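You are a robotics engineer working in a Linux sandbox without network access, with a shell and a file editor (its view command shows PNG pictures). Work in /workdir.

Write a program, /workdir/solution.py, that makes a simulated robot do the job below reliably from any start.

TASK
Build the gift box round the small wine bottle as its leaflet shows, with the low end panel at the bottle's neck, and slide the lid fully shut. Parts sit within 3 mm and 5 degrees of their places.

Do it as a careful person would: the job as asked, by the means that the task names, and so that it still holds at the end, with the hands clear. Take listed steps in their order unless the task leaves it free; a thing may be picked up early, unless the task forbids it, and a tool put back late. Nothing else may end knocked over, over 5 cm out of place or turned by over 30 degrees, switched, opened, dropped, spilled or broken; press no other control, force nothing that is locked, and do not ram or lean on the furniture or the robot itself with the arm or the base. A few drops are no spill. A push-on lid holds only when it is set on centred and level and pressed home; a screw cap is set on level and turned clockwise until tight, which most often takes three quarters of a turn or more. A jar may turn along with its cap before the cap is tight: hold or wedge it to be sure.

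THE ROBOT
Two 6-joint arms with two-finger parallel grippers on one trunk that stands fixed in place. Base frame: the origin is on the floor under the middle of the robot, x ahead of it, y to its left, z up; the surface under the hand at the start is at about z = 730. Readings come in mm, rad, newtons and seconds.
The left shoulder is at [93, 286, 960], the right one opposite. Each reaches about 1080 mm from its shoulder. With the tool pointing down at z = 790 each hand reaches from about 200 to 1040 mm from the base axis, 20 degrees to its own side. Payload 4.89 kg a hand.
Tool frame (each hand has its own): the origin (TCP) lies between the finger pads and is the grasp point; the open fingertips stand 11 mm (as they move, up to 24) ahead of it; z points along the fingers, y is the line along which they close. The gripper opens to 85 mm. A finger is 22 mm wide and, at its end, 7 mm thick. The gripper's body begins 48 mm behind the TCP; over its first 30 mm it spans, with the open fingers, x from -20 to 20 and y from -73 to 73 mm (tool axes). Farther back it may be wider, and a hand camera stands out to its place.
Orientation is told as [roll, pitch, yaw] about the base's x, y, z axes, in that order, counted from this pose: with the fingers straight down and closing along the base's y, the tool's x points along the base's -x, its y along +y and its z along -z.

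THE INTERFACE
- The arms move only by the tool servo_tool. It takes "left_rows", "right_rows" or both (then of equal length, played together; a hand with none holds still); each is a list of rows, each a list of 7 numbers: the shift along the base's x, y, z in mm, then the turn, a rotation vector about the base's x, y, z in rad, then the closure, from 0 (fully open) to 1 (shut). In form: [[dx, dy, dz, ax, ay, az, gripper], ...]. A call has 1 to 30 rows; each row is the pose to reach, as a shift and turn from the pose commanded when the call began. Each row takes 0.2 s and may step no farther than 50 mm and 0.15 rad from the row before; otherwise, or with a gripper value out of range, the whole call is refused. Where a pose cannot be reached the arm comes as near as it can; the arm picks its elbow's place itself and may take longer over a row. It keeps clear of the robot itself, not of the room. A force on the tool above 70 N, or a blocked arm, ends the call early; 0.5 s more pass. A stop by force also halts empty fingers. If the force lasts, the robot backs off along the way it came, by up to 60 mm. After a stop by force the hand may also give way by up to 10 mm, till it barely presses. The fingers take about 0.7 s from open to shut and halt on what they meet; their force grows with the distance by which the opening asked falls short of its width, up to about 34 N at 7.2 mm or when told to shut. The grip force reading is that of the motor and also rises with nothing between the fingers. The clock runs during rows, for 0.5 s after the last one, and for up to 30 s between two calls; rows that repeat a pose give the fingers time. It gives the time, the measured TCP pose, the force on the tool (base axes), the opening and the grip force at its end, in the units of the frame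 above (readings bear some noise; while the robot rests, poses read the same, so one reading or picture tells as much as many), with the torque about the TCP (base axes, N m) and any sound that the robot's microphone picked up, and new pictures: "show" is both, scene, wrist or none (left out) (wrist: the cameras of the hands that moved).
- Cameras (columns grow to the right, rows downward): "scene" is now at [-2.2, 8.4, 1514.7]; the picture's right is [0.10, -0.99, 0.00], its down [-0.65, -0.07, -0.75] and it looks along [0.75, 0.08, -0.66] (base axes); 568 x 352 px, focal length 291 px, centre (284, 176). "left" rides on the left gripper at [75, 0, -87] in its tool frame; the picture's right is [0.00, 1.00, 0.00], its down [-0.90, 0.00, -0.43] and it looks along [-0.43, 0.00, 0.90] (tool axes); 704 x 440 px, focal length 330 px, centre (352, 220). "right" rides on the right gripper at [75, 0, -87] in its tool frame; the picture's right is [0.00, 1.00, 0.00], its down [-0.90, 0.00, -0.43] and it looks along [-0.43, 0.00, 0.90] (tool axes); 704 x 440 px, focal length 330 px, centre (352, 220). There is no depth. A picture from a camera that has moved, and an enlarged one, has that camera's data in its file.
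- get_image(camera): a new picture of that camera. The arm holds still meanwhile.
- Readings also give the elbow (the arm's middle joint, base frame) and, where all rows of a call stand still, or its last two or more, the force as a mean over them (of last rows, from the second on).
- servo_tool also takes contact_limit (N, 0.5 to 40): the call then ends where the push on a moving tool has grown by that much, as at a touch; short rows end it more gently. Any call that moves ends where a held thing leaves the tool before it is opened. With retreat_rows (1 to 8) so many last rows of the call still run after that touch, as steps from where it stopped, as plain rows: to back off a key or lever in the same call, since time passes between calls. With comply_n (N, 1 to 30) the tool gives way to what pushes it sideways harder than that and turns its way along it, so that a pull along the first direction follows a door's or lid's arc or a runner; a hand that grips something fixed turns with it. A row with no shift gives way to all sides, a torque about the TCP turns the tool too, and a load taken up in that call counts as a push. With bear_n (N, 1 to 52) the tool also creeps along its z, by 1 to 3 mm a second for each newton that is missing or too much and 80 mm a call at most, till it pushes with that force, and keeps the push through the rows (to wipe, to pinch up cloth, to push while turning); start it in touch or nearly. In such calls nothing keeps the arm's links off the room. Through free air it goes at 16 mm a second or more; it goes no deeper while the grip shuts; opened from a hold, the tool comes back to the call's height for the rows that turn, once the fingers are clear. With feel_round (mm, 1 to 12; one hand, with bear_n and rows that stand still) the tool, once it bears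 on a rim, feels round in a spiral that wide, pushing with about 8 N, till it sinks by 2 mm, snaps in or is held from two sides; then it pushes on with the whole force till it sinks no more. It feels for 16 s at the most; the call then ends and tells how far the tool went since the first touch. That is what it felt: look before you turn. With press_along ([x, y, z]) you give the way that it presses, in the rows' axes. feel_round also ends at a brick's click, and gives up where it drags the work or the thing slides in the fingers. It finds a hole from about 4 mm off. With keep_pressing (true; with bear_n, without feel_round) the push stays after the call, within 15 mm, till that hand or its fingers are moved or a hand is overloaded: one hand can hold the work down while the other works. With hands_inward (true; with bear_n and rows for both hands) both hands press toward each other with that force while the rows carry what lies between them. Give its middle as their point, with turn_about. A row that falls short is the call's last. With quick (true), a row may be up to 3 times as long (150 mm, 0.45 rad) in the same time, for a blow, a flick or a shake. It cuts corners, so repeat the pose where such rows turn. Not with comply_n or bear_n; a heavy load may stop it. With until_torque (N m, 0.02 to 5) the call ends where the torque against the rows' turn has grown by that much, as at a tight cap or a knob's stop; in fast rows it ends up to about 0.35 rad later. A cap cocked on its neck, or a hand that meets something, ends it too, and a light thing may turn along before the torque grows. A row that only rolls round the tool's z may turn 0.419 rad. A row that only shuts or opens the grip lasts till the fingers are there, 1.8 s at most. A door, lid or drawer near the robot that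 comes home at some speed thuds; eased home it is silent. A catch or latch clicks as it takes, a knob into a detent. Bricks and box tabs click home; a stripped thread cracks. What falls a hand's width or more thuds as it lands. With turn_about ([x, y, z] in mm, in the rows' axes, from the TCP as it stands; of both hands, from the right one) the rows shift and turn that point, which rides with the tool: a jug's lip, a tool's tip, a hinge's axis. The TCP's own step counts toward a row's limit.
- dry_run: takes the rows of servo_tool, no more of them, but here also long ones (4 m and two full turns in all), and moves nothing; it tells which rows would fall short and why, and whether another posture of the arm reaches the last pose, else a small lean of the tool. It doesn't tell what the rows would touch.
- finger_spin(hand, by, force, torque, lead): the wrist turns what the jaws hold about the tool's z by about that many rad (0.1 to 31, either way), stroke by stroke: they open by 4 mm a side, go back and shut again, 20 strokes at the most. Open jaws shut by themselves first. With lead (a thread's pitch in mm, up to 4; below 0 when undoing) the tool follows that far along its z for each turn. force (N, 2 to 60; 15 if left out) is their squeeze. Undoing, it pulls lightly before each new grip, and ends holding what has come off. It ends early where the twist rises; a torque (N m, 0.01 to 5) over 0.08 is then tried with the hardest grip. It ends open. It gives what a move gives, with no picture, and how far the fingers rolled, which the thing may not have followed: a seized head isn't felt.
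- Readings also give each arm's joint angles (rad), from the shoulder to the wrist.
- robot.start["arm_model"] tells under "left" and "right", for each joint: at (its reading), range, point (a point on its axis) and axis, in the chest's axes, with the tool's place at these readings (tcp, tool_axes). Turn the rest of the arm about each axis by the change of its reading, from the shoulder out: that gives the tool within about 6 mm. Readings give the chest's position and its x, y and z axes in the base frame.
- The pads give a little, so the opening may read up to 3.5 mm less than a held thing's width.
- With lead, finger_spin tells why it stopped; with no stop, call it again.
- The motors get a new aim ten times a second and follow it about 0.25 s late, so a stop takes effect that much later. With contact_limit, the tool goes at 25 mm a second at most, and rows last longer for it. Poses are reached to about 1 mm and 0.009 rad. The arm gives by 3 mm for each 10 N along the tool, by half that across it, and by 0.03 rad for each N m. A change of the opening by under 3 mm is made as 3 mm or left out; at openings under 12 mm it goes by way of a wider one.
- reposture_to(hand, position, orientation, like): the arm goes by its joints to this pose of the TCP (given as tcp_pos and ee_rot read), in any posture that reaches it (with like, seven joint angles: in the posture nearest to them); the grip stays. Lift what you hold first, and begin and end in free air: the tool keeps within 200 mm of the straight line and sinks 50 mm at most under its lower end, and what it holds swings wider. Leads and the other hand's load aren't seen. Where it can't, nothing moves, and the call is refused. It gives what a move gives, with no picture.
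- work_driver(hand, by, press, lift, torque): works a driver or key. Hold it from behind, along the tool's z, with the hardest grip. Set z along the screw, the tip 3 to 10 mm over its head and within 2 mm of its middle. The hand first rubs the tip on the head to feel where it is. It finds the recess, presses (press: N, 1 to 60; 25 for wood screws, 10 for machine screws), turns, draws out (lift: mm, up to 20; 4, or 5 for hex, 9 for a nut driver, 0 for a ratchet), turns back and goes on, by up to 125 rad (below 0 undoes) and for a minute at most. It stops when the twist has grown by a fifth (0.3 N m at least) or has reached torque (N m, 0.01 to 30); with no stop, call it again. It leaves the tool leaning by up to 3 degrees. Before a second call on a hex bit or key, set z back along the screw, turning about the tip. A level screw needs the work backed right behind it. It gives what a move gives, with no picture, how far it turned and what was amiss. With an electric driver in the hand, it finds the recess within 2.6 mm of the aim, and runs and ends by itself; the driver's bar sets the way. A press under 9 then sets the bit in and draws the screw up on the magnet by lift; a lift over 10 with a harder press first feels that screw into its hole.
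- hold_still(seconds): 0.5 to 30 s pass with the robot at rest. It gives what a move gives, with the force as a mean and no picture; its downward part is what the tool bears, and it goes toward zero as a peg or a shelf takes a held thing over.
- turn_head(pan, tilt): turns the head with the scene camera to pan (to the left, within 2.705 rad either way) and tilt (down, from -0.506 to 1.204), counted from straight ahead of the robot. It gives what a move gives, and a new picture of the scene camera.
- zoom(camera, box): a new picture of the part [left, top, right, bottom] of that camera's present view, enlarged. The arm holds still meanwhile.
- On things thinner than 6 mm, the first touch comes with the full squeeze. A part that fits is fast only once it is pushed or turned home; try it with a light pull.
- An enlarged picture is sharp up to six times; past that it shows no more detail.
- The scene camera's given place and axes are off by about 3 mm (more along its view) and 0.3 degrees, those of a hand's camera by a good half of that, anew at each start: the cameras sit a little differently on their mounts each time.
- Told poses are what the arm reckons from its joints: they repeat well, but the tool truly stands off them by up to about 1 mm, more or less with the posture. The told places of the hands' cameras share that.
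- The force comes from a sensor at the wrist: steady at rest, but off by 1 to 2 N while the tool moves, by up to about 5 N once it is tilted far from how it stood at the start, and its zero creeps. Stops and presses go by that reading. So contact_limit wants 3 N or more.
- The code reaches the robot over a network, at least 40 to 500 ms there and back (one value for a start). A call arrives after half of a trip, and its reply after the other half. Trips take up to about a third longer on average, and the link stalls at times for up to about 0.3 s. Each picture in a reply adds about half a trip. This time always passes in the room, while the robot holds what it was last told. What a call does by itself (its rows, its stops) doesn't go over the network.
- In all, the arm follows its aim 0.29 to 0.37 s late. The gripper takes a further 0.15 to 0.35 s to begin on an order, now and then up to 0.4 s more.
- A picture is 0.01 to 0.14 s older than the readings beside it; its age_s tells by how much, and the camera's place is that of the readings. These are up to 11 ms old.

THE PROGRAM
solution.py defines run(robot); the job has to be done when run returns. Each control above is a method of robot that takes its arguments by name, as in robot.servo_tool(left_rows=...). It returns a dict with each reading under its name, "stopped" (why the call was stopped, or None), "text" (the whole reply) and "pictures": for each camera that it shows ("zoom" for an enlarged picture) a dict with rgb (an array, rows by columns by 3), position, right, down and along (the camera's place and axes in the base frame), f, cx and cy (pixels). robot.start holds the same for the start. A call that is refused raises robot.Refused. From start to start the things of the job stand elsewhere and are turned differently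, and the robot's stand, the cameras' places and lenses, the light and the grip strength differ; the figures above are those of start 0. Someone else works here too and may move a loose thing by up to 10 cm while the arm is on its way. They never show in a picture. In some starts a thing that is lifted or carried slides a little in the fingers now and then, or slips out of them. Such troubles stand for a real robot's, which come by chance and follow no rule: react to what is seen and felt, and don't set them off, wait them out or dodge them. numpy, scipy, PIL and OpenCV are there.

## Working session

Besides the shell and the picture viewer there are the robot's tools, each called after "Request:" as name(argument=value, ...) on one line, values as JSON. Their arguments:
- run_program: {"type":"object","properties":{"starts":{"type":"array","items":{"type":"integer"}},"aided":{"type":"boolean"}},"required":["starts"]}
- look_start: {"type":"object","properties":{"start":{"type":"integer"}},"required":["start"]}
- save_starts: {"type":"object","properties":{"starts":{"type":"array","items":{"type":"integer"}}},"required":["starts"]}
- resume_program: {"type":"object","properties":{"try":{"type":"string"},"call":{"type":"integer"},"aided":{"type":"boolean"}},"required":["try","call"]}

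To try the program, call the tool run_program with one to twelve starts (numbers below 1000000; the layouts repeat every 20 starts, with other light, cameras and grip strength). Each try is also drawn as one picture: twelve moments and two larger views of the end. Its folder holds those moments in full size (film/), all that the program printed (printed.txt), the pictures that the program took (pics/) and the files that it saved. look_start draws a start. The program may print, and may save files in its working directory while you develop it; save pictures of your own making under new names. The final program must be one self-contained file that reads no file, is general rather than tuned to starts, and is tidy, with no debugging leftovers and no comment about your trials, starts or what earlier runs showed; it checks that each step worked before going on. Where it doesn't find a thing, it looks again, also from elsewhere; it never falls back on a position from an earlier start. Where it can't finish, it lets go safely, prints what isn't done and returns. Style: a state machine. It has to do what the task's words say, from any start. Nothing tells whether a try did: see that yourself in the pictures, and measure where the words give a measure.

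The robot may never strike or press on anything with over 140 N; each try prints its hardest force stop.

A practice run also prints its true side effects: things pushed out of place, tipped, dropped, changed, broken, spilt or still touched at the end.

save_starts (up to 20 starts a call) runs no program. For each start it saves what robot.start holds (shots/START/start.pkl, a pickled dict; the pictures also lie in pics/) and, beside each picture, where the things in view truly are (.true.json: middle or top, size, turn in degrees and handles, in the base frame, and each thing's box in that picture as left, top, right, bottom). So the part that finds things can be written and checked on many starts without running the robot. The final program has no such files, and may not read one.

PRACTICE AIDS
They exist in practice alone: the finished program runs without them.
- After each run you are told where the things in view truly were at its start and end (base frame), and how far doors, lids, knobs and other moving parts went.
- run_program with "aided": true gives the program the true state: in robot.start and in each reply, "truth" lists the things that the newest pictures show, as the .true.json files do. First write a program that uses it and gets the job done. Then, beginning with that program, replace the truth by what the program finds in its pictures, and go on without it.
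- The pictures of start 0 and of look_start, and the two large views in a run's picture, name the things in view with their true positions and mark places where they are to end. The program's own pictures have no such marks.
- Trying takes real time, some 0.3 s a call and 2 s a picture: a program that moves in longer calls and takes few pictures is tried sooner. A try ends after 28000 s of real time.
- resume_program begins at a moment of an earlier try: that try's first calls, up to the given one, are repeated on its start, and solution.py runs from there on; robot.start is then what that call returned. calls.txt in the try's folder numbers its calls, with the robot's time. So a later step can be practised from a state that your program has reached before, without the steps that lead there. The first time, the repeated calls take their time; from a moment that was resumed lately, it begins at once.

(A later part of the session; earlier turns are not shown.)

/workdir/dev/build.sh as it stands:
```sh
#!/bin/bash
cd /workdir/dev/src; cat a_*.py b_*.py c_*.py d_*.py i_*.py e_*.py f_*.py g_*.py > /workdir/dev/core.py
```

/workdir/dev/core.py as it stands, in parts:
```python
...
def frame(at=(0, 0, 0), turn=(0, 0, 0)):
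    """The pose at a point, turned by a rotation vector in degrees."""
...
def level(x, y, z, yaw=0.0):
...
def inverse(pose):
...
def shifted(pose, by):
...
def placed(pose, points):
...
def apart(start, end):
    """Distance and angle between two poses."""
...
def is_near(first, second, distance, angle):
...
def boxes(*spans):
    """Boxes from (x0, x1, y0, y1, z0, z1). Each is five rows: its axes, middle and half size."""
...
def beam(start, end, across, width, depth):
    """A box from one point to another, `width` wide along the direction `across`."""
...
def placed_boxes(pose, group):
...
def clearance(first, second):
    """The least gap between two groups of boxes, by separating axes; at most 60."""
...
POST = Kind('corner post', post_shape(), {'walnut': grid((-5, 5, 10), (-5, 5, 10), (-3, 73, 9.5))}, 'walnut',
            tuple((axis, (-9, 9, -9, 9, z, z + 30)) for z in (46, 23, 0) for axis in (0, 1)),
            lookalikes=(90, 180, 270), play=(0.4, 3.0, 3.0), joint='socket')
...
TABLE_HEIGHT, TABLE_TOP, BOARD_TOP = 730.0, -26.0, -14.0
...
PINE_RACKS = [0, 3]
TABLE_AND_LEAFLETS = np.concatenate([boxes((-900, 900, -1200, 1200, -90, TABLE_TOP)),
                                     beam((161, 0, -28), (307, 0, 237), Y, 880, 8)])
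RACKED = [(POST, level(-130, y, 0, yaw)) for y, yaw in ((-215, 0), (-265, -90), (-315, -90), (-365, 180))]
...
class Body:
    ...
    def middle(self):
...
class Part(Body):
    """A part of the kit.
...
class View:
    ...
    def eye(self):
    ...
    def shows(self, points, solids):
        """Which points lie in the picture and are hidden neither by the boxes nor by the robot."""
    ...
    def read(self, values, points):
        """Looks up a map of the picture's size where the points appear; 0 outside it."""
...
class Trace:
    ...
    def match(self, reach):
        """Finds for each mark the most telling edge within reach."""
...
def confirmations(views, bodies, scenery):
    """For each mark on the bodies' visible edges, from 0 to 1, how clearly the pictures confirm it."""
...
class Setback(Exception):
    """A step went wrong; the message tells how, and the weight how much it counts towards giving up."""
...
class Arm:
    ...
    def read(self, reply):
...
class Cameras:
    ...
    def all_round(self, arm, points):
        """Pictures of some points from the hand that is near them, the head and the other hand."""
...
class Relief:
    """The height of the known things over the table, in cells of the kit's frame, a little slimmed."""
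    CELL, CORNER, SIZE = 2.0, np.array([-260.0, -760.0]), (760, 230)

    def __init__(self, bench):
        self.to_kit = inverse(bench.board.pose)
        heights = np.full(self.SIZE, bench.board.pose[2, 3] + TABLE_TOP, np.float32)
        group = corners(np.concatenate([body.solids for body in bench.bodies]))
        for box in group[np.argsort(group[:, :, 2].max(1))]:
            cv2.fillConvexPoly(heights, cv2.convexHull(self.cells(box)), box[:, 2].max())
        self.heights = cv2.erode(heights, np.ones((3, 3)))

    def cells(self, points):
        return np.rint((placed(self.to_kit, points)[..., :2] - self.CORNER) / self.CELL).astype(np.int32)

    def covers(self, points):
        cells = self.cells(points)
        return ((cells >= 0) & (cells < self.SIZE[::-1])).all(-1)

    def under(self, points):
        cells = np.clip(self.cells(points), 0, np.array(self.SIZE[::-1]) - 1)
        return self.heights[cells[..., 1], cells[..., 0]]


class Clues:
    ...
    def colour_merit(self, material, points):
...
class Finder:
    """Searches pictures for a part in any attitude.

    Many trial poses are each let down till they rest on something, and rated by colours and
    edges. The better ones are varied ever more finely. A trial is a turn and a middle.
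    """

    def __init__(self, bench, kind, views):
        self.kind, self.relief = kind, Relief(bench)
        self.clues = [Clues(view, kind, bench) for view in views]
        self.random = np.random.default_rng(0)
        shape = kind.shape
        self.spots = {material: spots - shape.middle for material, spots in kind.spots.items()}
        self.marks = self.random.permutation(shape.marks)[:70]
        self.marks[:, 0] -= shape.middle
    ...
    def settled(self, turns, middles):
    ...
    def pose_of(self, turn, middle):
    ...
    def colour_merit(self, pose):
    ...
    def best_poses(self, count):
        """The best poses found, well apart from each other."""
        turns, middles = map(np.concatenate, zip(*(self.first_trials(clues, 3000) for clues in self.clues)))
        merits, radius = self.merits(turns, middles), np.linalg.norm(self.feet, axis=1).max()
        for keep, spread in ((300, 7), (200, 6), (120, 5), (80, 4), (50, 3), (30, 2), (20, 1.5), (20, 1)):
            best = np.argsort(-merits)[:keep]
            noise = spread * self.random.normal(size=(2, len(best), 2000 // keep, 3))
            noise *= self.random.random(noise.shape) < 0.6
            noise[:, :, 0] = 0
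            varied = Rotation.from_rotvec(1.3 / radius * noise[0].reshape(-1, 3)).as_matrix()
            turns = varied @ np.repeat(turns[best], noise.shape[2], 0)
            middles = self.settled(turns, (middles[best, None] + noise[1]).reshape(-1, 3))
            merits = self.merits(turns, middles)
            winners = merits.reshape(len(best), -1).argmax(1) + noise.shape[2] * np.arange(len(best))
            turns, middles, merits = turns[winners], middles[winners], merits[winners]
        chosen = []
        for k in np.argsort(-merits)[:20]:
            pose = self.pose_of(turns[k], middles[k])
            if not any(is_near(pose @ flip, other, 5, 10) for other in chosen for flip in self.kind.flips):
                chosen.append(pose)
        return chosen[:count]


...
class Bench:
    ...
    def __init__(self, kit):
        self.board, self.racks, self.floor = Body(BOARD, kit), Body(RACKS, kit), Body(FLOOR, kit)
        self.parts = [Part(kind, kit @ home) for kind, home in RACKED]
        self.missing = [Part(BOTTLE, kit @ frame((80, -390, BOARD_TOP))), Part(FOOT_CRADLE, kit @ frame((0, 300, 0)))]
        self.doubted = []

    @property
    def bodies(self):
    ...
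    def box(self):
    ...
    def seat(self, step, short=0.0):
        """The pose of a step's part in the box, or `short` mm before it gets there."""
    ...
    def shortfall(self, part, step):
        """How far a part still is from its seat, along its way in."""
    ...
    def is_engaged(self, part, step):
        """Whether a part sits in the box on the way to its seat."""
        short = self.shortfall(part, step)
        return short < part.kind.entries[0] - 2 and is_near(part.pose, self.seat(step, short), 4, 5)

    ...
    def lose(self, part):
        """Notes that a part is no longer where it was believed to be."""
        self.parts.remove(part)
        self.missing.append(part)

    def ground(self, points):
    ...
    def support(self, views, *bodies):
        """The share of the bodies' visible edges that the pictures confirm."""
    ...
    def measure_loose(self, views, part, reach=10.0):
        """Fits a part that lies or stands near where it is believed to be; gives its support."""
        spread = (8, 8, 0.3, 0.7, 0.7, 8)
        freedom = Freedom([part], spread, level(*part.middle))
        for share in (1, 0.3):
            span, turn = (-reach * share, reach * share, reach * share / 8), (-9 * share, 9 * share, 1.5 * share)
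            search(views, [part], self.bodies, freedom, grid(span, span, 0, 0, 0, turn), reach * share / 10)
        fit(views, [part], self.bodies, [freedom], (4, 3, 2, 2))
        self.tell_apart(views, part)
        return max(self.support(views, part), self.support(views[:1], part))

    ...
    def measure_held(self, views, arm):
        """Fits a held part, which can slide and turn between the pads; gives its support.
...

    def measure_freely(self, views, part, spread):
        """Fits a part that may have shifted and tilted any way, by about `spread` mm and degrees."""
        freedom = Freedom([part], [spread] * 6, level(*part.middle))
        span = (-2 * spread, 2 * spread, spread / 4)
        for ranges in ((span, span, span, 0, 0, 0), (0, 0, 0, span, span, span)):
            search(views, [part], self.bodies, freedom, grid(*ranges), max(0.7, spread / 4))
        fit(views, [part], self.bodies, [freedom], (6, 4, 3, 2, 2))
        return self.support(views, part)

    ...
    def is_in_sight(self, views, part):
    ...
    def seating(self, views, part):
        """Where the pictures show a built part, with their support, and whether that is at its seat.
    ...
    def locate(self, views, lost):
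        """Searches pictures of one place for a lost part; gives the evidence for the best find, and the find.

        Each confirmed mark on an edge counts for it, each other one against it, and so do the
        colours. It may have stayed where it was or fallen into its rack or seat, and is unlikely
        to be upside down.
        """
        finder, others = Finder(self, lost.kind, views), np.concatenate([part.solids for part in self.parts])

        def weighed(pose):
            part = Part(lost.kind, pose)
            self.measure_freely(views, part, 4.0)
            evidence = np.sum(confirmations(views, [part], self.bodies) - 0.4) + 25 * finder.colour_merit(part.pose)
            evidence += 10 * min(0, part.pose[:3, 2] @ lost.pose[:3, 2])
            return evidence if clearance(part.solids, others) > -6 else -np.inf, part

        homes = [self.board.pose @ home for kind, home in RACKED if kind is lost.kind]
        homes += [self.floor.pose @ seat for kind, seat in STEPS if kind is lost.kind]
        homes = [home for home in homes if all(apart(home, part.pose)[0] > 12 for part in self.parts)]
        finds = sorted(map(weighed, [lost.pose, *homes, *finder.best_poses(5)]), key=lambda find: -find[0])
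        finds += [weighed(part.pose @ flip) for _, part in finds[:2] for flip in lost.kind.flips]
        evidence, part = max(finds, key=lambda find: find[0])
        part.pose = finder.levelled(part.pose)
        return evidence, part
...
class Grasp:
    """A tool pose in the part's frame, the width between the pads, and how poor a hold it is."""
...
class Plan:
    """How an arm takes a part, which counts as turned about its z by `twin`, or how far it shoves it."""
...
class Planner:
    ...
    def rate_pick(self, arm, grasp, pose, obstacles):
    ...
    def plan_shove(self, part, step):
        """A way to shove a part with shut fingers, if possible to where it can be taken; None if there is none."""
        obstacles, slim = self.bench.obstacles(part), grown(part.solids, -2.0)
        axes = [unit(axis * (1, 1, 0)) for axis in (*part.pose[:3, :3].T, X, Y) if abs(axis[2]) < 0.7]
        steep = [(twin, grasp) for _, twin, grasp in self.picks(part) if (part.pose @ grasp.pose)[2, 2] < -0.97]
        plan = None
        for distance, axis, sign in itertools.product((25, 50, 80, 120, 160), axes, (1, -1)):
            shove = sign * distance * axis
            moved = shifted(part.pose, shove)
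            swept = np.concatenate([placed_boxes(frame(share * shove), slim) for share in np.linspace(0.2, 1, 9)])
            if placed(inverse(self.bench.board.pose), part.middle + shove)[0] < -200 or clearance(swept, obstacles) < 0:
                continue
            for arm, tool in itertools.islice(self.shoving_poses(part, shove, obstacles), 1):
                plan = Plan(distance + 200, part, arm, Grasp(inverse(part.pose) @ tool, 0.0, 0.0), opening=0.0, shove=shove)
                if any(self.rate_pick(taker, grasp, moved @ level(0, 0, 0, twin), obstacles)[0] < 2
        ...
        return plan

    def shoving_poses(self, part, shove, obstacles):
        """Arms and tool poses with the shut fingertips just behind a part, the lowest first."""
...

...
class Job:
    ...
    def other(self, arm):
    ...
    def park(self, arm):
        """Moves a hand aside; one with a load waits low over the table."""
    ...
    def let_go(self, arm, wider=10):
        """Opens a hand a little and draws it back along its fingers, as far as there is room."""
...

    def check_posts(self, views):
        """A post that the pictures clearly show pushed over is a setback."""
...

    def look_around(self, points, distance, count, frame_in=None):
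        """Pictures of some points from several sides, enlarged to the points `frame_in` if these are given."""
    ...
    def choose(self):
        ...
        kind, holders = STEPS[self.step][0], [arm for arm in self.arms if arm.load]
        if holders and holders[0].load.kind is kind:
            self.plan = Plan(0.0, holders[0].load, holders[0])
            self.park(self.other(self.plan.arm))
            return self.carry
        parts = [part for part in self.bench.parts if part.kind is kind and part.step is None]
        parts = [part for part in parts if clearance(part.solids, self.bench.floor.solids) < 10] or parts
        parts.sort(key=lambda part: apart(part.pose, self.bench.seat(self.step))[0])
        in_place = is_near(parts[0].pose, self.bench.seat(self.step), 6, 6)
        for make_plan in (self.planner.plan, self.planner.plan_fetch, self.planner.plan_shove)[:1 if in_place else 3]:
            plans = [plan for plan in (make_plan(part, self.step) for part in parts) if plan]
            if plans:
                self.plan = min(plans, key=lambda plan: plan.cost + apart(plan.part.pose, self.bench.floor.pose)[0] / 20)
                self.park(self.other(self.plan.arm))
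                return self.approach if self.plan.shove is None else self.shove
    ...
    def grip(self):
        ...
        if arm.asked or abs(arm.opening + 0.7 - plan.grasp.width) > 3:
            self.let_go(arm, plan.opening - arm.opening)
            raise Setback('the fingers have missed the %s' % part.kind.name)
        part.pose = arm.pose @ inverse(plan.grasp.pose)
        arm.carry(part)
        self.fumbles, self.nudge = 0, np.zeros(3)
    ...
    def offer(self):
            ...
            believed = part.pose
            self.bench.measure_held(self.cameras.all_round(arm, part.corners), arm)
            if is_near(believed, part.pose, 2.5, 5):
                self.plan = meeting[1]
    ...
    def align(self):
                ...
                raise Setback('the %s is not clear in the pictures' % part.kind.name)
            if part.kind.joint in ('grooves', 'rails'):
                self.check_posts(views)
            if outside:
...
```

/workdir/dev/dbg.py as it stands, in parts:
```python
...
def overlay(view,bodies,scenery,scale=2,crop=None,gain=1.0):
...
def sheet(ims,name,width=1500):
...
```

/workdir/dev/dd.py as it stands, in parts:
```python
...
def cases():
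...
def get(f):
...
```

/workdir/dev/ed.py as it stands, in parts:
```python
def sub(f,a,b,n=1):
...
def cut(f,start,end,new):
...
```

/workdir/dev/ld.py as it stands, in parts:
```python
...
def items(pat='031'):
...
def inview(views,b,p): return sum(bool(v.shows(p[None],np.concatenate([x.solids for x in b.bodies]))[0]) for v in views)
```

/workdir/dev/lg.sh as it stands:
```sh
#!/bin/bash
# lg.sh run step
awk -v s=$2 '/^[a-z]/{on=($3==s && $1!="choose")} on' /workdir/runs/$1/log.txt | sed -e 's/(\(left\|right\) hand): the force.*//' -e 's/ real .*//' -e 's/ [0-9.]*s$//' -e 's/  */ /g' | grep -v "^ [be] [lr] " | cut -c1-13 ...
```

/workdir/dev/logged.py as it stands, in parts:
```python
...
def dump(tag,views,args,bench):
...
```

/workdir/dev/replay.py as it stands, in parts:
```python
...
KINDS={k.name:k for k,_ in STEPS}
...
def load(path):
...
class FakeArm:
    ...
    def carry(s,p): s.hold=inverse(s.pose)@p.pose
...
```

View /tmp/a.png

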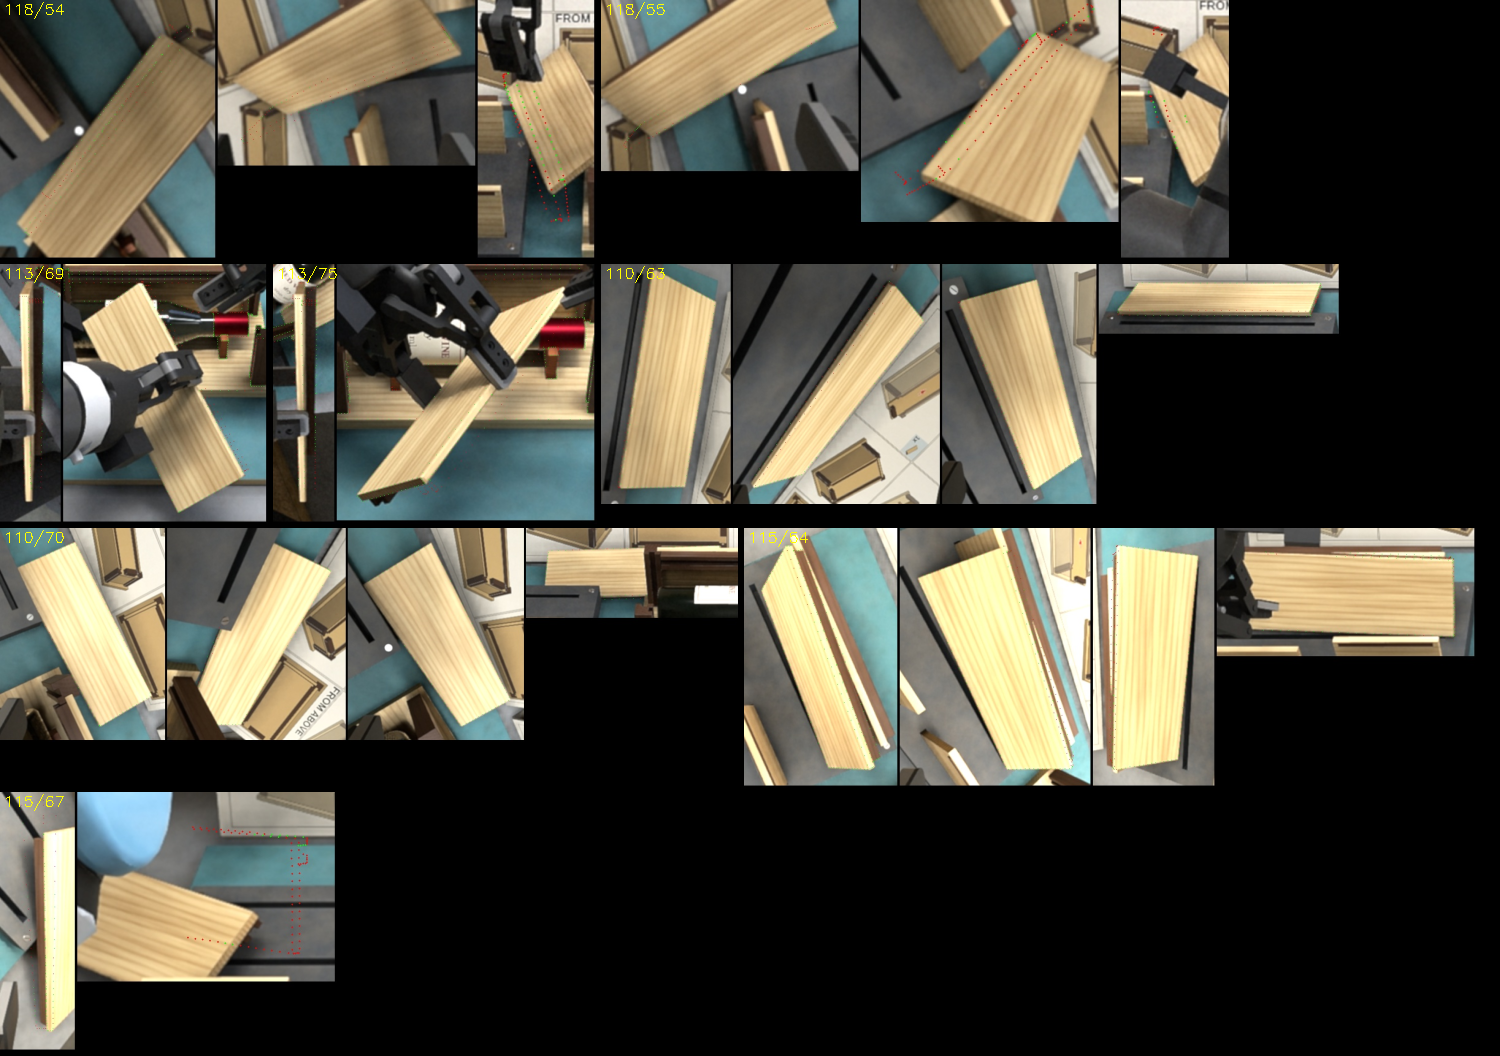

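```bash
cd /workdir/dev; bash lg.sh 032_start113 8 | sed -n 22,62p; cat ld.py replay.py cpl.py dbg.py | head -120
```

```text
grip step 8 call 340 t 904
 f [773.7 246.7 770.5] [ 1.2 0.6 -0.6] [-8. 19. 2.]
 opening 76.0
lift step 8 call 342 t 912
 f [773.7 246.8 810.2] [ 0.6 0.5 -2.1] [-8. 14. -1.]
offer step 8 call 343 t 915
 67 held d [ 3.3 -2.3 -4. ] [-0. 0.2 0.4] sup [0.88, 0.46, 0.66] 0.6 at [552.6 -31.5 827.2]
 68 held d [ 0.2 -0.1 -0.2] [0.2 0.1 0.1] sup [0.96, 0.47, 0.64] 0.59 at [550. -29.2 830.7]
approach step 8 call 352 t 933
 69 freely d [-1.4 -0.6 3.7] [0.7 0.3 0.3] sup [0.61, 0.43] 0.52 at [548.6 -29.8 834.4]
grip step 8 call 356 t 950
 f [592.7 -41.2 883.6] [-0.4 0.2 0.6] [-11. -10. -4.]
 SETBACK the fingers have missed the side panel
recover step 8 call 360 t 964
offer step 8 call 363 t 979
 70 held d [ 0. -0. -0.] [ 0.1 0.3 -0.1] sup [0.96, 0.5, 0.68] 0.62 at [550. -29.3 830.7]
approach step 8 call 367 t 980
 71 freely d [-1.5 -0.6 3.8] [0.7 0.3 0.3] sup [0.61, 0.43] 0.52 at [548.5 -29.8 834.5]
grip step 8 call 371 t 996
 f [593. -41.9 883.6] [-0.6 0.4 1.2] [-19. -11. -5.]
 SETBACK the fingers have missed the side panel
recover step 8 call 375 t 1011
offer step 8 call 378 t 1026
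 72 held d [ 0. -0. -0.] [ 0.1 0.4 -0.2] sup [0.96, 0.5, 0.69] 0.63 at [550. -29.3 830.7]
approach step 8 call 382 t 1027
 73 freely d [-1.6 -0.5 4. ] [0.6 0.2 0.1] sup [0.57, 0.41] 0.49 at [548.4 -29.8 834.6]
grip step 8 call 386 t 1044
 f [593. -41.7 883.4] [-0.4 0.2 1.1] [-17. -10. -3.]
 SETBACK the fingers have missed the side panel
recover step 8 call 390 t 1058
offer step 8 call 393 t 1072
 74 held d [0. 0.8 1. ] [-1.3 1.1 -0.3] sup [0.92, 0.65, 0.53] 0.59 at [550.5 -28.5 866.5]
approach step 8 call 398 t 1086
 75 freely d [-1.1 -0.3 2.5] [-1.6 -0. -0.4] sup [0.53, 0.66] 0.6 at [549.3 -28.8 869. ]
grip step 8 call 401 t 1094
 f [576.7 -81.5 901.4] [-0.6 0.4 0.1] [-7. -9. -7.]
 SETBACK the fingers have missed the side panel
recover step 8 call 405 t 1108
 ! 408 stopped in row 29 
 f [557.6 -20.2 799.8] [1.1 0.7 1.2] [ 0. -3. -3.]
search step 8 call 413 t 1142
"""labelled locate dumps"""
from replay import *
import re
from dd import get
L=layouts()
def items(pat='031'):
    out=[]
    for d in sorted(glob.glob('/workdir/runs/%s_*'%pat)):
        lay=L[int(d.split('start')[1])%20];lines=open(d+'/log.txt').read().split('\n');picks=[];kind=None
        for i,l in enumerate(lines):
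            m=re.match(r'\s+plan (.*) (left|right) ',l)
            if m: kind=m.group(1)
            m=re.match(r'\s+(\d+) loose .* (\S+) at \[(.*?)\]',l)
            if m and float(m.group(2))>.6: picks.append((int(m.group(1)),kind,np.array(m.group(3).split(),float)))
        for f in sorted(glob.glob(d+'/m*_locate.pkl')):
            n=int(f.split('/m')[-1][:3]);vs,B,a=pickle.load(open(f,'rb'))
            known=[placed(p,KINDS[k].shape.middle) for k,p,s in B[3:] if k==a[0]]
            lab=[p for k,kd,p in picks if k>n and kd==a[0] and not any(np.linalg.norm(p-q)<8 for q in known)][:1]
            if not lab: lab=[v[0] for k,v in lay.items() if a[0] in k and a[0] in('foot cradle','bottle') and 'neck' not in k and (a[0]!='bottle' or 'wine' in k)]
            out.append((f,n,a[0],len(vs),lab[0] if lab else None))
    return out
def inview(views,b,p): return sum(bool(v.shows(p[None],np.concatenate([x.solids for x in b.bodies]))[0]) for v in views)
from dbg import *
import pickle,glob
np.set_printoptions(precision=1,suppress=True,linewidth=200)
KINDS={k.name:k for k,_ in STEPS}
import os,functools,core
@functools.lru_cache(2)
def thumbs(d):
    fs=sorted(glob.glob(d+'/pics/*.png'));return fs,[cv2.resize(cv2.imread(f,0),(32,20),interpolation=cv2.INTER_AREA).astype(float) for f in fs]
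def reblur(path,w):
    old=cv2.imdecode(w.image,1).astype(np.float32)
    fs,T=thumbs(os.path.dirname(path));t=cv2.resize(cv2.cvtColor(old,cv2.COLOR_RGB2GRAY),(32,20),interpolation=cv2.INTER_AREA)
    e=[np.std(x/x.mean()-t/t.mean()) for x in T];raw=cv2.imread(fs[np.argmin(e)])[:,:,::-1].astype(np.float32)
    g=np.median(old/np.maximum(cv2.GaussianBlur(raw,(0,0),.8),1),(0,1))
    return View(dict(rgb=raw,f=1,cx=0,cy=0),None,np.array(g),None).image
def load(path):
    vs,B,args=pickle.load(open(path,'rb'))
    views=[]
    for w in vs:
        v=View.__new__(View);v.__dict__.update({k:x for k,x in w.__dict__.items() if k in('pose','size','focal','centre','robot_solids')});v.image=reblur(path,w);views.append(v)
    bench=Bench(B[0][1]);bench.floor.pose=B[2][1];bench.parts=[];bench.missing=[]
    for n,p,s in B[3:]:
        q=Part(KINDS[n],p);q.step=s;bench.parts.append(q)
    return views,bench,args
class FakeArm:
    def __init__(s,pose,part): s.pose=pose;s.load=part;s.hold=inverse(pose)@part.pose
    def carry(s,p): s.hold=inverse(s.pose)@p.pose
def facepts(body,eye,m=2.0):
    P=[]
    for b in body.solids:
        for k in range(3):
            for s in (-1,1):
                n=s*b[k];c=b[3]+n*b[4,k]
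                if unit(eye-c)@n<0.2: continue
                i,j=[a for a in range(3) if a!=k]
                if min(b[4,i],b[4,j])<m: continue
                for u in np.linspace(-1,1,5):
                    for v in np.linspace(-1,1,5):
                        P.append((c+u*(b[4,i]-m)*b[i]+v*(b[4,j]-m)*b[j],abs(n[2])>.7))
    return P
from replay import *
import logged,time
class R:
    Refused=Exception
    def __init__(s,run): s.start=pickle.load(open(run+'/start.pkl','rb'))
def job_at(cp):
    cwd=os.getcwd();os.chdir('/tmp')
    tap,job=logged.restore(R(os.path.dirname(cp)),cp);os.chdir(cwd)
    for a in job.arms: a.believe(job.parking(a))
    return job
import cv2,numpy as np
from core import *
def overlay(view,bodies,scenery,scale=2,crop=None,gain=1.0):
    im=np.clip(view.image*gain,0,255).astype(np.uint8)[:,:,::-1]
    im=cv2.resize(im,None,fx=scale,fy=scale,interpolation=cv2.INTER_CUBIC)
    for t in traces_of([view],bodies,scenery) if bodies else []:
        t.match(2);m=t.misses()
        for p,s,e in zip(t.pixels,t.strength,m):
            c=(0,255,0) if s>0 and abs(e)<1.3 else (0,0,255)
            q=((p+0.5)*scale-0.5).round().astype(int)
            cv2.circle(im,tuple(map(int,q)),1 if scale>=1.5 else 0,c,-1)
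    if crop is not None:
        x0,y0,x1,y1=(np.array(crop)*scale).astype(int);im=im[max(y0,0):y1,max(x0,0):x1]
    return im
def around(view,bodies,pad=15):
    px=view.project(np.concatenate([b.corners for b in bodies]))
    return [*np.clip(px.min(0)-pad,0,view.size),*np.clip(px.max(0)+pad,0,view.size)]
def sheet(ims,name,width=1500):
    rows=[];row=[];w=0
    for im in ims:
        if im.size==0: continue
        if im.shape[1]>width: im=cv2.resize(im,None,fx=width/im.shape[1],fy=width/im.shape[1],interpolation=cv2.INTER_AREA)[:,:width]
        if w+im.shape[1]>width: rows.append(row);row=[];w=0
        row.append(im);w+=im.shape[1]+4
    rows.append(row)
    H=sum(max(i.shape[0] for i in r)+4 for r in rows)
    M=np.zeros((H,width,3),np.uint8);y=0
    for r in rows:
        x=0
        for i in r: M[y:y+i.shape[0],x:x+i.shape[1]]=i;x+=i.shape[1]+4
        y+=max(i.shape[0] for i in r)+4
    cv2.imwrite(name,M)
def vec(pose): return np.r_[pose[:3,3],Rotation.from_matrix(pose[:3,:3]).as_rotvec(degrees=True)]
def layouts():
    import re
    L={};s=None
    for line in open('/workdir/tab.txt'):
        if line.startswith('---'): s=int(line.split()[1]);L[s]={};continue
        m=re.match(r'\s+([a-z ]+?)\s+\[(.*?)\] \[(.*?)\] (\S+) (\S+)',line)
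        if m: L[s][m.group(1)]=(np.array(eval(m.group(2))),float(m.group(4)),float(m.group(5)))
    for s in L: L[s]['K']=L[s]['small sliding lid'][0]+[20,286,-13]
    return L
class FakeRobot:
    def __init__(s,n):
        import pickle
        s.start=pickle.load(open(f'/workdir/shots/{n}/start.pkl','rb'))
```

```bash
cd /workdir/dev; cat ed.py; cat t20.py t26.py | head -70; ls /workdir/runs/032_start118/*.pkl | tail -22 | tr '\n' ' '; grep -n "ld import\|from ld" t*.py
```

```text
def sub(f,a,b,n=1):
    f='/workdir/dev/src/'+[x for x in __import__('os').listdir('/workdir/dev/src') if x.startswith(f+'_')][0] if len(f)==1 else f
    s=open(f).read(); assert s.count(a)>=1,(f,a); open(f,'w').write(s.replace(a,b) if n==0 else s.replace(a,b,n))

def cut(f,start,end,new):
    import glob
    p=glob.glob('/workdir/dev/src/%s_*.py'%f)[0];a=open(p).read();i=a.index(start);j=a.index(end,i) if end else len(a)
    open(p,'w').write(a[:i]+new+a[j:])
from dd import *
import cpl,time,sys
from multiprocessing import Pool
C=list(cases());R=pickle.load(open('/workdir/dev/dropped.pkl','rb'))
def setup(k):
    views,b,a=get(C[k]);kind=KINDS[a[0]];p=Part(kind,R[k][1])
    job=Job(cpl.R(os.path.dirname(C[k])));job.bench=b;job.planner=Planner(b,job.arms)
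    for x in job.arms: x.believe(job.parking(x))
    steps=[s for s,(kd,_) in enumerate(STEPS) if kd is kind];step=steps[k%len(steps)]
    b.parts.append(p)
    for s in range(step):
        q=next((q for q in b.parts if q.kind is STEPS[s][0] and q.step is None and q is not p),None)
        if q is None: q=Part(STEPS[s][0],np.eye(4));b.parts.append(q)
        q.step,q.pose=s,b.seat(s)
    job.step=step
    return job,p,step
def one(k):
    job,p,step=setup(k);b=job.bench;t=time.time()
    pl=job.planner.plan(p,step) or job.planner.plan_fetch(p,step)
    ob=b.obstacles(p)
    anyg=pl or any(job.planner.rate_pick(arm,g,p.pose@level(0,0,0,tw),ob)[0]<np.inf for _,tw,g in job.planner.picks(p) for arm in job.arms)
    rel=inverse(b.board.pose)@p.pose
    return f"{k:2d} {p.kind.name[:9]} s{step} K{b.board.pose[0,3]:.0f} {placed(rel,p.shape.middle).round().astype(int)} z{rel[:3,2]} "+(f"{'direct' if pl.direct else 'fetch'} {pl.cost:.1f}" if pl else f'NONE any={bool(anyg)}')+f' {time.time()-t:.0f}s'
if __name__=='__main__':
    for r in Pool(2).imap(one,[int(a) for a in sys.argv[1:]] or range(len(C))): print(r,flush=True)
import t25,t20,time,sys
from dd import *
from multiprocessing import Pool
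def one(a):
    job,p,step=(t25.setup(a) if a>=0 else t20.setup(-a));t=time.time();P=job.planner
    pl=P.plan(p,step) or P.plan_fetch(p,step) or P.plan_shove(p,step)
    return a,p.kind.name,pl and (round(pl.cost),pl.direct,pl.shove,pl.arm.name),round(time.time()-t)
if __name__=='__main__':
    for r in Pool(2).imap(one,[r[0] for r in pickle.load(open('/tmp/syn.pkl','rb')) if r[2]=='none']+[12,28,-8,-16,-23]): print(*r,flush=True)
/workdir/runs/032_start118/m046_held.pkl /workdir/runs/032_start118/m047_seated.pkl /workdir/runs/032_start118/m048_loose.pkl /workdir/runs/032_start118/m049_locate.pkl /workdir/runs/032_start118/m050_locate.pkl /workdir/runs/032_start118/m051_locate.pkl /workdir/runs/032_start118/m052_locate.pkl /workdir/runs/032_start118/m053_locate.pkl /workdir/runs/032_start118/m054_locate.pkl /workdir/runs/032_start118/m055_locate.pkl /workdir/runs/032_start118/m056_locate.pkl /workdir/runs/032_start118/m057_locate.pkl /workdir/runs/032_start118/m058_locate.pkl /workdir/runs/032_start118/m059_locate.pkl /workdir/runs/032_start118/m060_locate.pkl /workdir/runs/032_start118/m061_locate.pkl /workdir/runs/032_start118/m062_locate.pkl /workdir/runs/032_start118/m063_locate.pkl /workdir/runs/032_start118/m064_locate.pkl /workdir/runs/032_start118/m065_locate.pkl /workdir/runs/032_start118/m066_locate.pkl /workdir/runs/032_start118/start.pkl t22.py:1:from ld import *
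t23.py:1:from ld import *
```

```bash
cd /workdir/dev; cat t23.py; cat dd.py; grep -c . /workdir/runs/032_start118/log.txt; grep -E "locate" /workdir/runs/032_start118/log.txt | tail -18 | cut -c1-110 | head -7
```

```text
from ld import *
R=pickle.load(open('/tmp/finds.pkl','rb'))
W=25
T=[];Fa=[];missed=[]
for (f,n,name,nv,lab),iv,rows in R:
    tol=7 if nv>1 else 20
    sc=[(sum(r[4])+W*sum(r[5]),sum(r[4]),sum(r[5]),np.linalg.norm(r[2]-lab),r[3],r[6],sum(e>8 for e in r[4])) for r in rows]
    t=[s for s in sc if s[3]<tol];fa=[s for s in sc if s[3]>25 and s[3]>tol]
    tag=f.split('start')[1][:3]+f'/{n} {name[:6]} v{nv} in{iv}'
    if t: T.append((nv,tag,max(t),max(fa) if fa else None))
    else:
        if iv>=min(nv,2): missed.append(tag)
    if fa: Fa.append((nv,tag,max(fa)))
fm=lambda s:s and ' '.join(f'{x:.{2 if i in(2,4) else 0}f}' for i,x in enumerate(s))
for one in (True,False):
    print('--- single' if one else '--- multi')
    print('true, weakest:');[print(' ',t[1],fm(t[2]),'| alt',fm(t[3])) for t in sorted([t for t in T if (t[0]==1)==one],key=lambda t:t[2])[:14]]
    print('false, strongest:');[print(' ',t[1],fm(t[2])) for t in sorted([t for t in Fa if (t[0]==1)==one],key=lambda t:t[2])[::-1][:8]]
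print(len(T),'missed',missed)
from replay import *
def cases():
    for f in sorted(glob.glob('/workdir/runs/030_*/m*_drop.pkl')):
        a=pickle.load(open(f,'rb'))[2]
        if a[3] and a[3]['centre'][2]>700: yield f
def get(f):
    c=f.replace('/','_');c='/tmp/cache'+c
    if not os.path.exists(c):
        views,b,args=load(f)
        for v in views: v.image=v.image.astype(np.float16)
        pickle.dump([v.__dict__ for v in views],open(c,'wb'))
    vs,B,args=pickle.load(open(f,'rb'));views=[]
    for d in pickle.load(open(c,'rb')):
        v=View.__new__(View);v.__dict__.update(d);v.image=v.image.astype(np.float32);views.append(v)
    bench=Bench(B[0][1]);bench.floor.pose=B[2][1];bench.parts=[];bench.missing=[]
    for n,p,s in B[3:]:
        q=Part(KINDS[n],p);q.step=s;bench.parts.append(q)
    return views,bench,args
if __name__=='__main__':
    ims=[]
    for k,f in enumerate(cases()):
        views,b,a=get(f);t=a[3]
        if t['tilt']<5 and a[0]=='lid' or np.linalg.norm(placed(a[2],KINDS[a[0]].shape.middle)-t['centre'])<9: continue
        v=views[1+a[4]] if len(views)>1+a[4] else views[1]
        im=cv2.resize(overlay(v,[],[],1,None,1.4),(298,186),interpolation=cv2.INTER_AREA)
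        cv2.putText(im,f'{k}',(3,16),0,.6,(0,255,255),2);ims.append(im)
    sheet(ims,'/tmp/a.png',1510)
504
   49 locate 1 side panel [757.8  90.5 850.7] [0.5 0.4 0.8] 9 25.27 1.4s
   50 locate 1 side panel [729.3 -84.  786.4] [-0.1 -0.   1. ] -83 11.0 1.5s
   51 locate 1 side panel [ 756.3 -614.2  805.4] [-0.9 -0.3 -0.3] 129 8.96 1.4s
   52 locate 1 side panel [537.8 352.4 766. ] [-0.6  0.1  0.8] 87 45.64 1.5s
   53 locate 4 side panel [738.7 -80.5 794.6] [-0. -0.  1.] -90 0.0 11.2s
   54 locate 3 side panel [859.4  93.9 776. ] [ 0.1 -0.  -1. ] -163 -6.16 11.9s
   55 locate 3 side panel [857.4  96.9 767.8] [ 0. -0. -1.] -166 -1.47 6.2s
```

```bash
cd /workdir/dev; cat > t27.py <<'E'
"""finder regression: dropped poses with truth + labelled locate dumps"""
from dd import *
import ld,sys,time
from multiprocessing import Pool
def jobs():
    J=[]
    for f in cases():
        a=pickle.load(open(f,'rb'))[2];J.append((f,a[0],np.array(a[3]['centre'],float)))
    for pat in ('031','032'):
        for f,n,name,nv,lab in ld.items(pat):
            if nv>=3 and lab is not None and name not in('bottle',) and n>20: J.append((f,name,lab))
    J+=[('/workdir/runs/032_start118/m%03d_locate.pkl'%n,'side panel',np.array([862,65,786.])) for n in (49,54,55)]
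    return J
def one(j):
    f,name,lab=j;views,b,a=get(f);kind=KINDS[name]
    if 'drop' in f: views=views[:3]
    lost=Part(kind,a[2] if 'drop' in f else a[1]);t=time.time()
    if ld.inview(views,b,lab)<1 and '118' not in f: return None
    e,p=b.locate(views,lost)
    return f.split('/runs/')[1][:17],name,len(views),round(float(e)),round(float(np.linalg.norm(p.middle-lab)),1),round(time.time()-t,1)
if __name__=='__main__':
    J=jobs()
    if sys.argv[1]=='x': J=J[-3:]
    R=[r for r in Pool(2).map(one,J,1) if r];pickle.dump(R,open('/tmp/f_%s.pkl'%sys.argv[1],'wb'))
    print(len(R),'good',sum(r[4]<8 and r[3]>100 for r in R),'mean time',np.mean([r[5] for r in R]))
    for r in R:
        if not(r[4]<8 and r[3]>100): print(r)
E
export OMP_NUM_THREADS=1; time python t27.py base
```

```text
117 good 97 mean time 6.035897435897435
('030_start23/m022_', 'corner post', 3, 112, 212.4, 6.2)
('030_start24/m023_', 'corner post', 3, 178, 142.5, 5.4)
('030_start28/m017_', 'corner post', 3, 88, 2.2, 6.4)
('031_start100/m024', 'corner post', 4, 312, 172.1, 6.8)
('031_start101/m027', 'corner post', 4, 30, 418.2, 6.1)
('031_start101/m035', 'corner post', 3, 53, 522.9, 6.4)
('031_start101/m037', 'corner post', 4, 2, 168.0, 6.7)
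('031_start101/m045', 'corner post', 3, 32, 172.8, 5.6)
('031_start101/m052', 'corner post', 4, 28, 196.0, 5.6)
('031_start101/m059', 'corner post', 3, 38, 8.6, 5.8)
('032_start111/m087', 'low end panel', 4, 154, 105.3, 5.1)
('032_start111/m088', 'low end panel', 4, 167, 106.8, 5.2)
('032_start111/m093', 'low end panel', 4, 161, 8.3, 5.0)
('032_start115/m053', 'side panel', 3, 237, 116.3, 6.7)
('032_start115/m054', 'side panel', 4, 253, 116.4, 7.8)
('032_start115/m059', 'side panel', 3, 229, 26.9, 5.9)
('032_start115/m060', 'side panel', 4, 266, 27.4, 7.8)
('032_start118/m049', 'side panel', 1, 15, 110.5, 1.8)
('032_start118/m054', 'side panel', 3, -23, 31.1, 5.9)
('032_start118/m055', 'side panel', 3, 1, 36.8, 5.4)
real	6m13.863s
user	11m26.840s
sys	0m26.105s
```

```bash
cd /workdir/dev; cp -r src /tmp/src_032; python - <<'E'
from ed import *
sub('i','''    CELL, CORNER, SIZE = 2.0, np.array([-260.0, -760.0]), (760, 230)
''','''    CELL, CORNER, SIZE = 2.0, np.array([-260.0, -760.0]), (760, 270)
''')
sub('i','''        self.heights = cv2.erode(heights, np.ones((3, 3)))
''','''        ys, xs = self.CORNER[::-1, None, None] + self.CELL * np.indices(self.SIZE)
        leaflets = bench.board.pose[2, 3] + np.interp(xs, *LEAFLET_SLOPE[:, ::2].T) - 1000 * (np.abs(ys) > 440)
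        self.heights = cv2.erode(np.maximum(heights, leaflets.astype(np.float32)), np.ones((3, 3)))
''')
sub('i','''        return ((cells >= 0) & (cells < self.SIZE[::-1])).all(-1)''','''        return ((cells >= 0) & (cells < np.subtract(self.SIZE[::-1], (40, 0)))).all(-1)''')
sub('b','''TABLE_AND_LEAFLETS = np.concatenate([boxes((-900, 900, -1200, 1200, -90, TABLE_TOP)),
                                     beam((161, 0, -28), (307, 0, 237), Y, 880, 8)])''',
'''LEAFLET_SLOPE = np.array([(161, 0, -28), (307, 0, 237)])
TABLE_AND_LEAFLETS = np.concatenate([boxes((-900, 900, -1200, 1200, -90, TABLE_TOP)), beam(*LEAFLET_SLOPE, Y, 880, 8)])''')
sub('i','''    Many trial poses are each let down till they rest on something, and rated by colours and
    edges. The better ones are varied ever more finely. A trial is a turn and a middle.
''','''    Many trial poses are each let down till they rest on something, and rated by colours and
    edges. The better ones are varied ever more finely; some may then stay higher up, as if they
    lay on a thing that is not known to be there. A trial is a turn and a middle.
''')
sub('i','''            middles = self.settled(turns, (middles[best, None] + noise[1]).reshape(-1, 3))
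            merits = self.merits(turns, middles)
''','''            middles = (middles[best, None] + noise[1]).reshape(-1, 3)
            resting = self.settled(turns, middles)
            lifts = (middles - resting)[:, 2].clip(0) * (np.arange(len(middles)) % 2 == 0)
            middles = resting + np.outer(lifts, Z)
            merits = self.merits(turns, middles) - 0.1 * len(self.clues) * np.tanh(lifts / 10)
''')
E
bash build.sh; export OMP_NUM_THREADS=1; time python t27.py x
```

```text
3 good 0 mean time 4.7
('032_start118/m049', 'side panel', 1, 13, 108.2, 1.9)
('032_start118/m054', 'side panel', 3, -14, 25.0, 6.4)
('032_start118/m055', 'side panel', 3, -18, 33.0, 5.8)
real	0m8.728s
user	0m13.181s
sys	0m0.922s
```

```bash
cd /workdir/dev; cat > t28.py <<'E'
from dd import *
f='/workdir/runs/032_start118/m054_locate.pkl';views,b,a=get(f);kind=KINDS[a[0]]
F=Finder(b,kind,views)
# brute force round the true middle
rng=np.random.default_rng(0);n=60000
turns=Rotation.random(n,random_state=1).as_matrix();mid=np.tile([862,65,786.],(n,1))
m=np.concatenate([F.merits(turns[i:i+5000],mid[i:i+5000]) for i in range(0,n,5000)])
k=m.argmax();p=Part(kind,F.pose_of(turns[k],mid[k]));print(m[k],p.pose[:3,:3].T)
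print(b.measure_freely(views,p,4.0),p.middle,np.sum(confirmations(views,[p],b.bodies)-.4),F.colour_merit(p.pose))
print('merit',F.merits(p.pose[None,:3,:3],p.middle[None]),'settled',F.settled(p.pose[None,:3,:3],p.middle[None]),[ (q.kind.name,round(clearance(p.solids,q.solids),1)) for q in b.parts if clearance(p.solids,q.solids)<5])
for P in F.best_poses(5): print(placed(P,kind.shape.middle),P[:3,1],F.merits(P[None,:3,:3],placed(P,[kind.shape.middle])))
sheet([overlay(v,[p]+b.box[1:],b.bodies,.7,None,1.3) for v in views],'/tmp/a.png',1500)
E
OMP_NUM_THREADS=1 python t28.py
```

```text
2.555907915800046 [[ 0.9  0.3 -0.2]
 [-0.  -0.5 -0.9]
 [-0.3  0.8 -0.5]]
0.8194444444444444 [862.5  65.1 786.7] 118.36871922016144 2.0669231
merit [2.5] settled [[862.5  65.1 781.8]] [('corner post', np.float64(-13.3))]
[862.4  64.4 783. ] [-0.1 -0.5 -0.9] [2.5]
[855.5  89.4 803.6] [-0.3  1.   0.1] [2.2]
[856.5  94.2 788.9] [-0.2  1.   0.1] [2.1]
[854.3  82.6 794.5] [ 0.2 -1.  -0.2] [2.1]
[863.7  86.2 785.7] [ 0.3 -0.9 -0.1] [2.]
```

View /tmp/a.png

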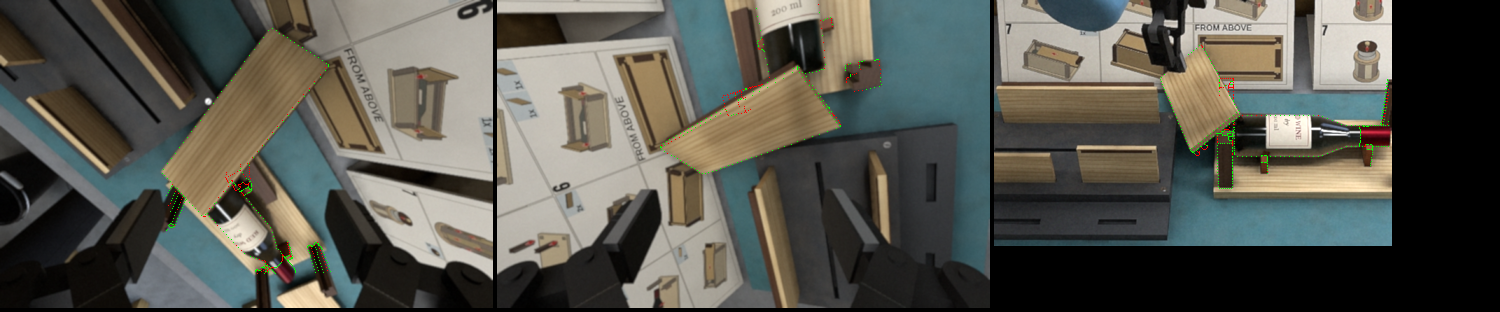

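```bash
cd /workdir/dev; python - <<'E'
from ed import *
sub('e','''        colours. It may have stayed where it was or fallen into its rack or seat, and is unlikely
        to be upside down.
        """
        finder, others = Finder(self, lost.kind, views), np.concatenate([part.solids for part in self.parts])
''','''        colours. It may have stayed where it was or fallen into its rack or seat, and is unlikely
        to be upside down. It can't be where another part is, unless it is a plate that has knocked
        a small one away.
        """
        finder = Finder(self, lost.kind, views)
        firm = [part for part in self.parts if lost.material != 'pine' or part.kind.joint != 'socket']
        others = np.concatenate([part.solids for part in firm])
''')
sub('e','''        self.doubted = []

''','''        self.doubted, self.shaken = [], False

''')
sub('e','''        """Notes that a part is no longer where it was believed to be."""
        self.parts.remove(part)
        self.missing.append(part)
''','''        """Notes that a part is no longer where it was believed to be, and may have hit the box."""
        self.parts.remove(part)
        self.missing.append(part)
        self.shaken = True
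''')
sub('e','''        short = self.shortfall(part, step)
        return short < part.kind.entries[0] - 2 and is_near(part.pose, self.seat(step, short), 4, 5)''','''        short, lean = self.shortfall(part, step), 12 if part.kind.joint == 'socket' else 5
        return short < part.kind.entries[0] - 2 and is_near(part.pose, self.seat(step, short), 4, lean)''')
sub('e','''        return max(self.support(views, part), self.support(views[:1], part))''','''        return max(self.support(views, part), self.support(views[:1], part) - 0.15)''')
sub('e','''    def measure_freely(self, views, part, spread):''','''    def measure_fetched(self, views, arm):
        """Fits a held part that may lie flipped against what was believed, now that more of it shows."""
        part, believed = arm.load, arm.load.pose
        finds = [(self.measure_held(views, arm) + 0.08, part.pose)]
        for flip in part.kind.flips if finds[0][0] < 0.8 else ():
            part.pose = believed @ flip
            finds.append((self.measure_held(views, arm), part.pose))
        part.pose = max(finds, key=lambda find: find[0])[1]
        arm.carry(part)

    def measure_freely(self, views, part, spread):''')
sub('g','''self.bench.measure_held(self.cameras.all_round(arm, part.corners), arm)
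            if is_near(believed''','''self.bench.measure_fetched(self.cameras.all_round(arm, part.corners), arm)
            if is_near(believed''')
cut('g','    def check_posts(self, views):','    def look_around','''    def check_built(self, views):
        """A post that is clearly seen to lean is a setback; after a fall, so is any part not seen at its seat."""
        bench = self.bench
        shaken, bench.shaken = bench.shaken, False
        for part in bench.box[1:]:
            if (shaken or part.kind is POST) and not part.askew and bench.is_in_sight(views, part):
                _, confirmed, sits = bench.seating(views, part)
                if not sits and (shaken or confirmed > 0.7):
                    bench.doubted.append(part)
        if bench.doubted:
            raise Setback('the %s seems to have been knocked out of place' % bench.doubted[0].kind.name)

''')
sub('g','''            if part.kind.joint in ('grooves', 'rails'):
                self.check_posts(views)''','''            if self.bench.shaken or part.kind.joint in ('grooves', 'rails'):
                self.check_built(views)''')
sub('g','''        if holders and holders[0].load.kind is kind:
            self.plan = Plan(0.0, holders[0].load, holders[0])
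            self.park(self.other(self.plan.arm))
            return self.carry
        parts = [part for part in self.bench.parts if part.kind is kind and part.step is None]
        parts = [part for part in parts if clearance(part.solids, self.bench.floor.solids) < 10] or parts
        parts.sort(key=lambda part: apart(part.pose, self.bench.seat(self.step))[0])
        in_place = is_near(parts[0].pose, self.bench.seat(self.step), 6, 6)
''','''        parts = [part for part in self.bench.parts if part.kind is kind and part.step is None]
        parts = [part for part in parts if clearance(part.solids, self.bench.floor.solids) < 10] or parts
        if holders and holders[0].load in parts:
            self.plan = Plan(0.0, holders[0].load, holders[0])
            self.park(self.other(self.plan.arm))
            return self.carry
        parts.sort(key=lambda part: apart(part.pose, self.bench.seat(self.step))[0])
        in_place = is_near(parts[0].pose, self.bench.seat(self.step), 6, 10)
''')
sub('g','''            self.let_go(arm, plan.opening - arm.opening)
            raise Setback('the fingers''','''            self.let_go(arm, plan.opening - arm.opening)
            if self.other(arm).load is not part:
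                self.bench.lose(part)
            raise Setback('the fingers''')
cut('f','''        plan = None
        for distance, axis, sign in''','    def shoving_poses','''        things, plans = np.concatenate([other.solids for other in self.bench.bodies[1:] if other is not part]), []
        for distance, axis, sign in itertools.product((25, 50, 80, 120, 160), axes, (1, -1)):
            shove = sign * distance * axis
            moved = Part(part.kind, shifted(part.pose, shove))
            swept = np.concatenate([placed_boxes(frame(share * shove), slim) for share in np.linspace(0.2, 1, 9)])
            if placed(inverse(self.bench.board.pose), moved.middle)[0] < -200 or clearance(swept, obstacles) < 0:
                continue
            for arm, tool in itertools.islice(self.shoving_poses(part, shove, obstacles), 1):
                plan = Plan(distance, part, arm, Grasp(inverse(part.pose) @ tool, 0.0, 0.0), opening=0.0, shove=shove)
                if any(self.rate_pick(taker, grasp, moved.pose @ level(0, 0, 0, twin), obstacles)[0] < 2
                       for twin, grasp in steep for taker in self.empty_arms):
                    return plan
                plans.append(replace(plan, cost=300 + distance / 10 - clearance(moved.solids, things)))
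        return min(plans, key=lambda plan: plan.cost, default=None)

''')
sub('f','''"""A way to shove a part with shut fingers, if possible to where it can be taken; None if there is none."""''','''"""A way to shove a part with shut fingers to where it can be taken, else into the open; None if there is none."""''')
E
bash build.sh; cat > t29.py <<'E'
from replay import *
import re
for d in sorted(glob.glob('/workdir/runs/03[12]_*')):
    L=open(d+'/log.txt').read().split('\n')
    for i,l in enumerate(L):
        if l.startswith('offer'):
            m=next((re.match(r'\s+(\d+) held',x) for x in L[i+1:i+12] if re.match(r'\s+(\d+) held',x)),None)
            if not m: continue
            views,b,a=load(d+'/m%03d_held.pkl'%int(m.group(1)));p=b.bodies[a[0]];arm=FakeArm(a[1],p);p0=p.pose;S=[]
            for f in p.kind.flips:
                p.pose=p0@f;S.append((round(b.measure_held(views,arm),2),'*' if is_near(f,np.eye(4),1,1) else ''))
            print(d[-3:],m.group(1),p.kind.name,' '.join(f'{s}{t}' for s,t in S),flush=True)
E
OMP_NUM_THREADS=1 python t29.py
```

```text
100 34 corner post 0.47 0.55 0.52 0.86* 0.66 0.68 0.67 0.44
100 39 corner post 0.57 0.5 0.62 0.83* 0.71 0.76 0.65 0.42
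102 61 tall end panel 0.73 0.86
104 19 corner post 0.58 0.58 0.58 0.85* 0.72 0.71 0.67 0.43
104 72 low end panel 0.84 0.8
106 44 foot cradle 0.49 0.89
107 20 corner post 0.52 0.62 0.69 0.81* 0.73 0.78 0.65 0.53
110 51 side panel 0.37 0.37 0.37 0.88*
111 50 foot cradle 0.34 0.91
111 100 low end panel 0.82 0.8
112 26 corner post 0.42 0.6 0.55 0.87* 0.67 0.74 0.68 0.41
112 82 low end panel 0.82 0.85
113 67 side panel 0.5 0.76 0.58 0.61*
113 70 side panel 0.47 0.75 0.51 0.63*
113 72 side panel 0.46 0.72 0.53 0.63*
113 74 side panel 0.48 0.81 0.55 0.62*
113 83 side panel 0.39 0.52 0.61 0.84*
114 64 side panel 0.51 0.56 0.56 0.89*
118 30 foot cradle 0.45 0.91
118 41 neck cradle 0.4 0.84 0.27 0.25
```

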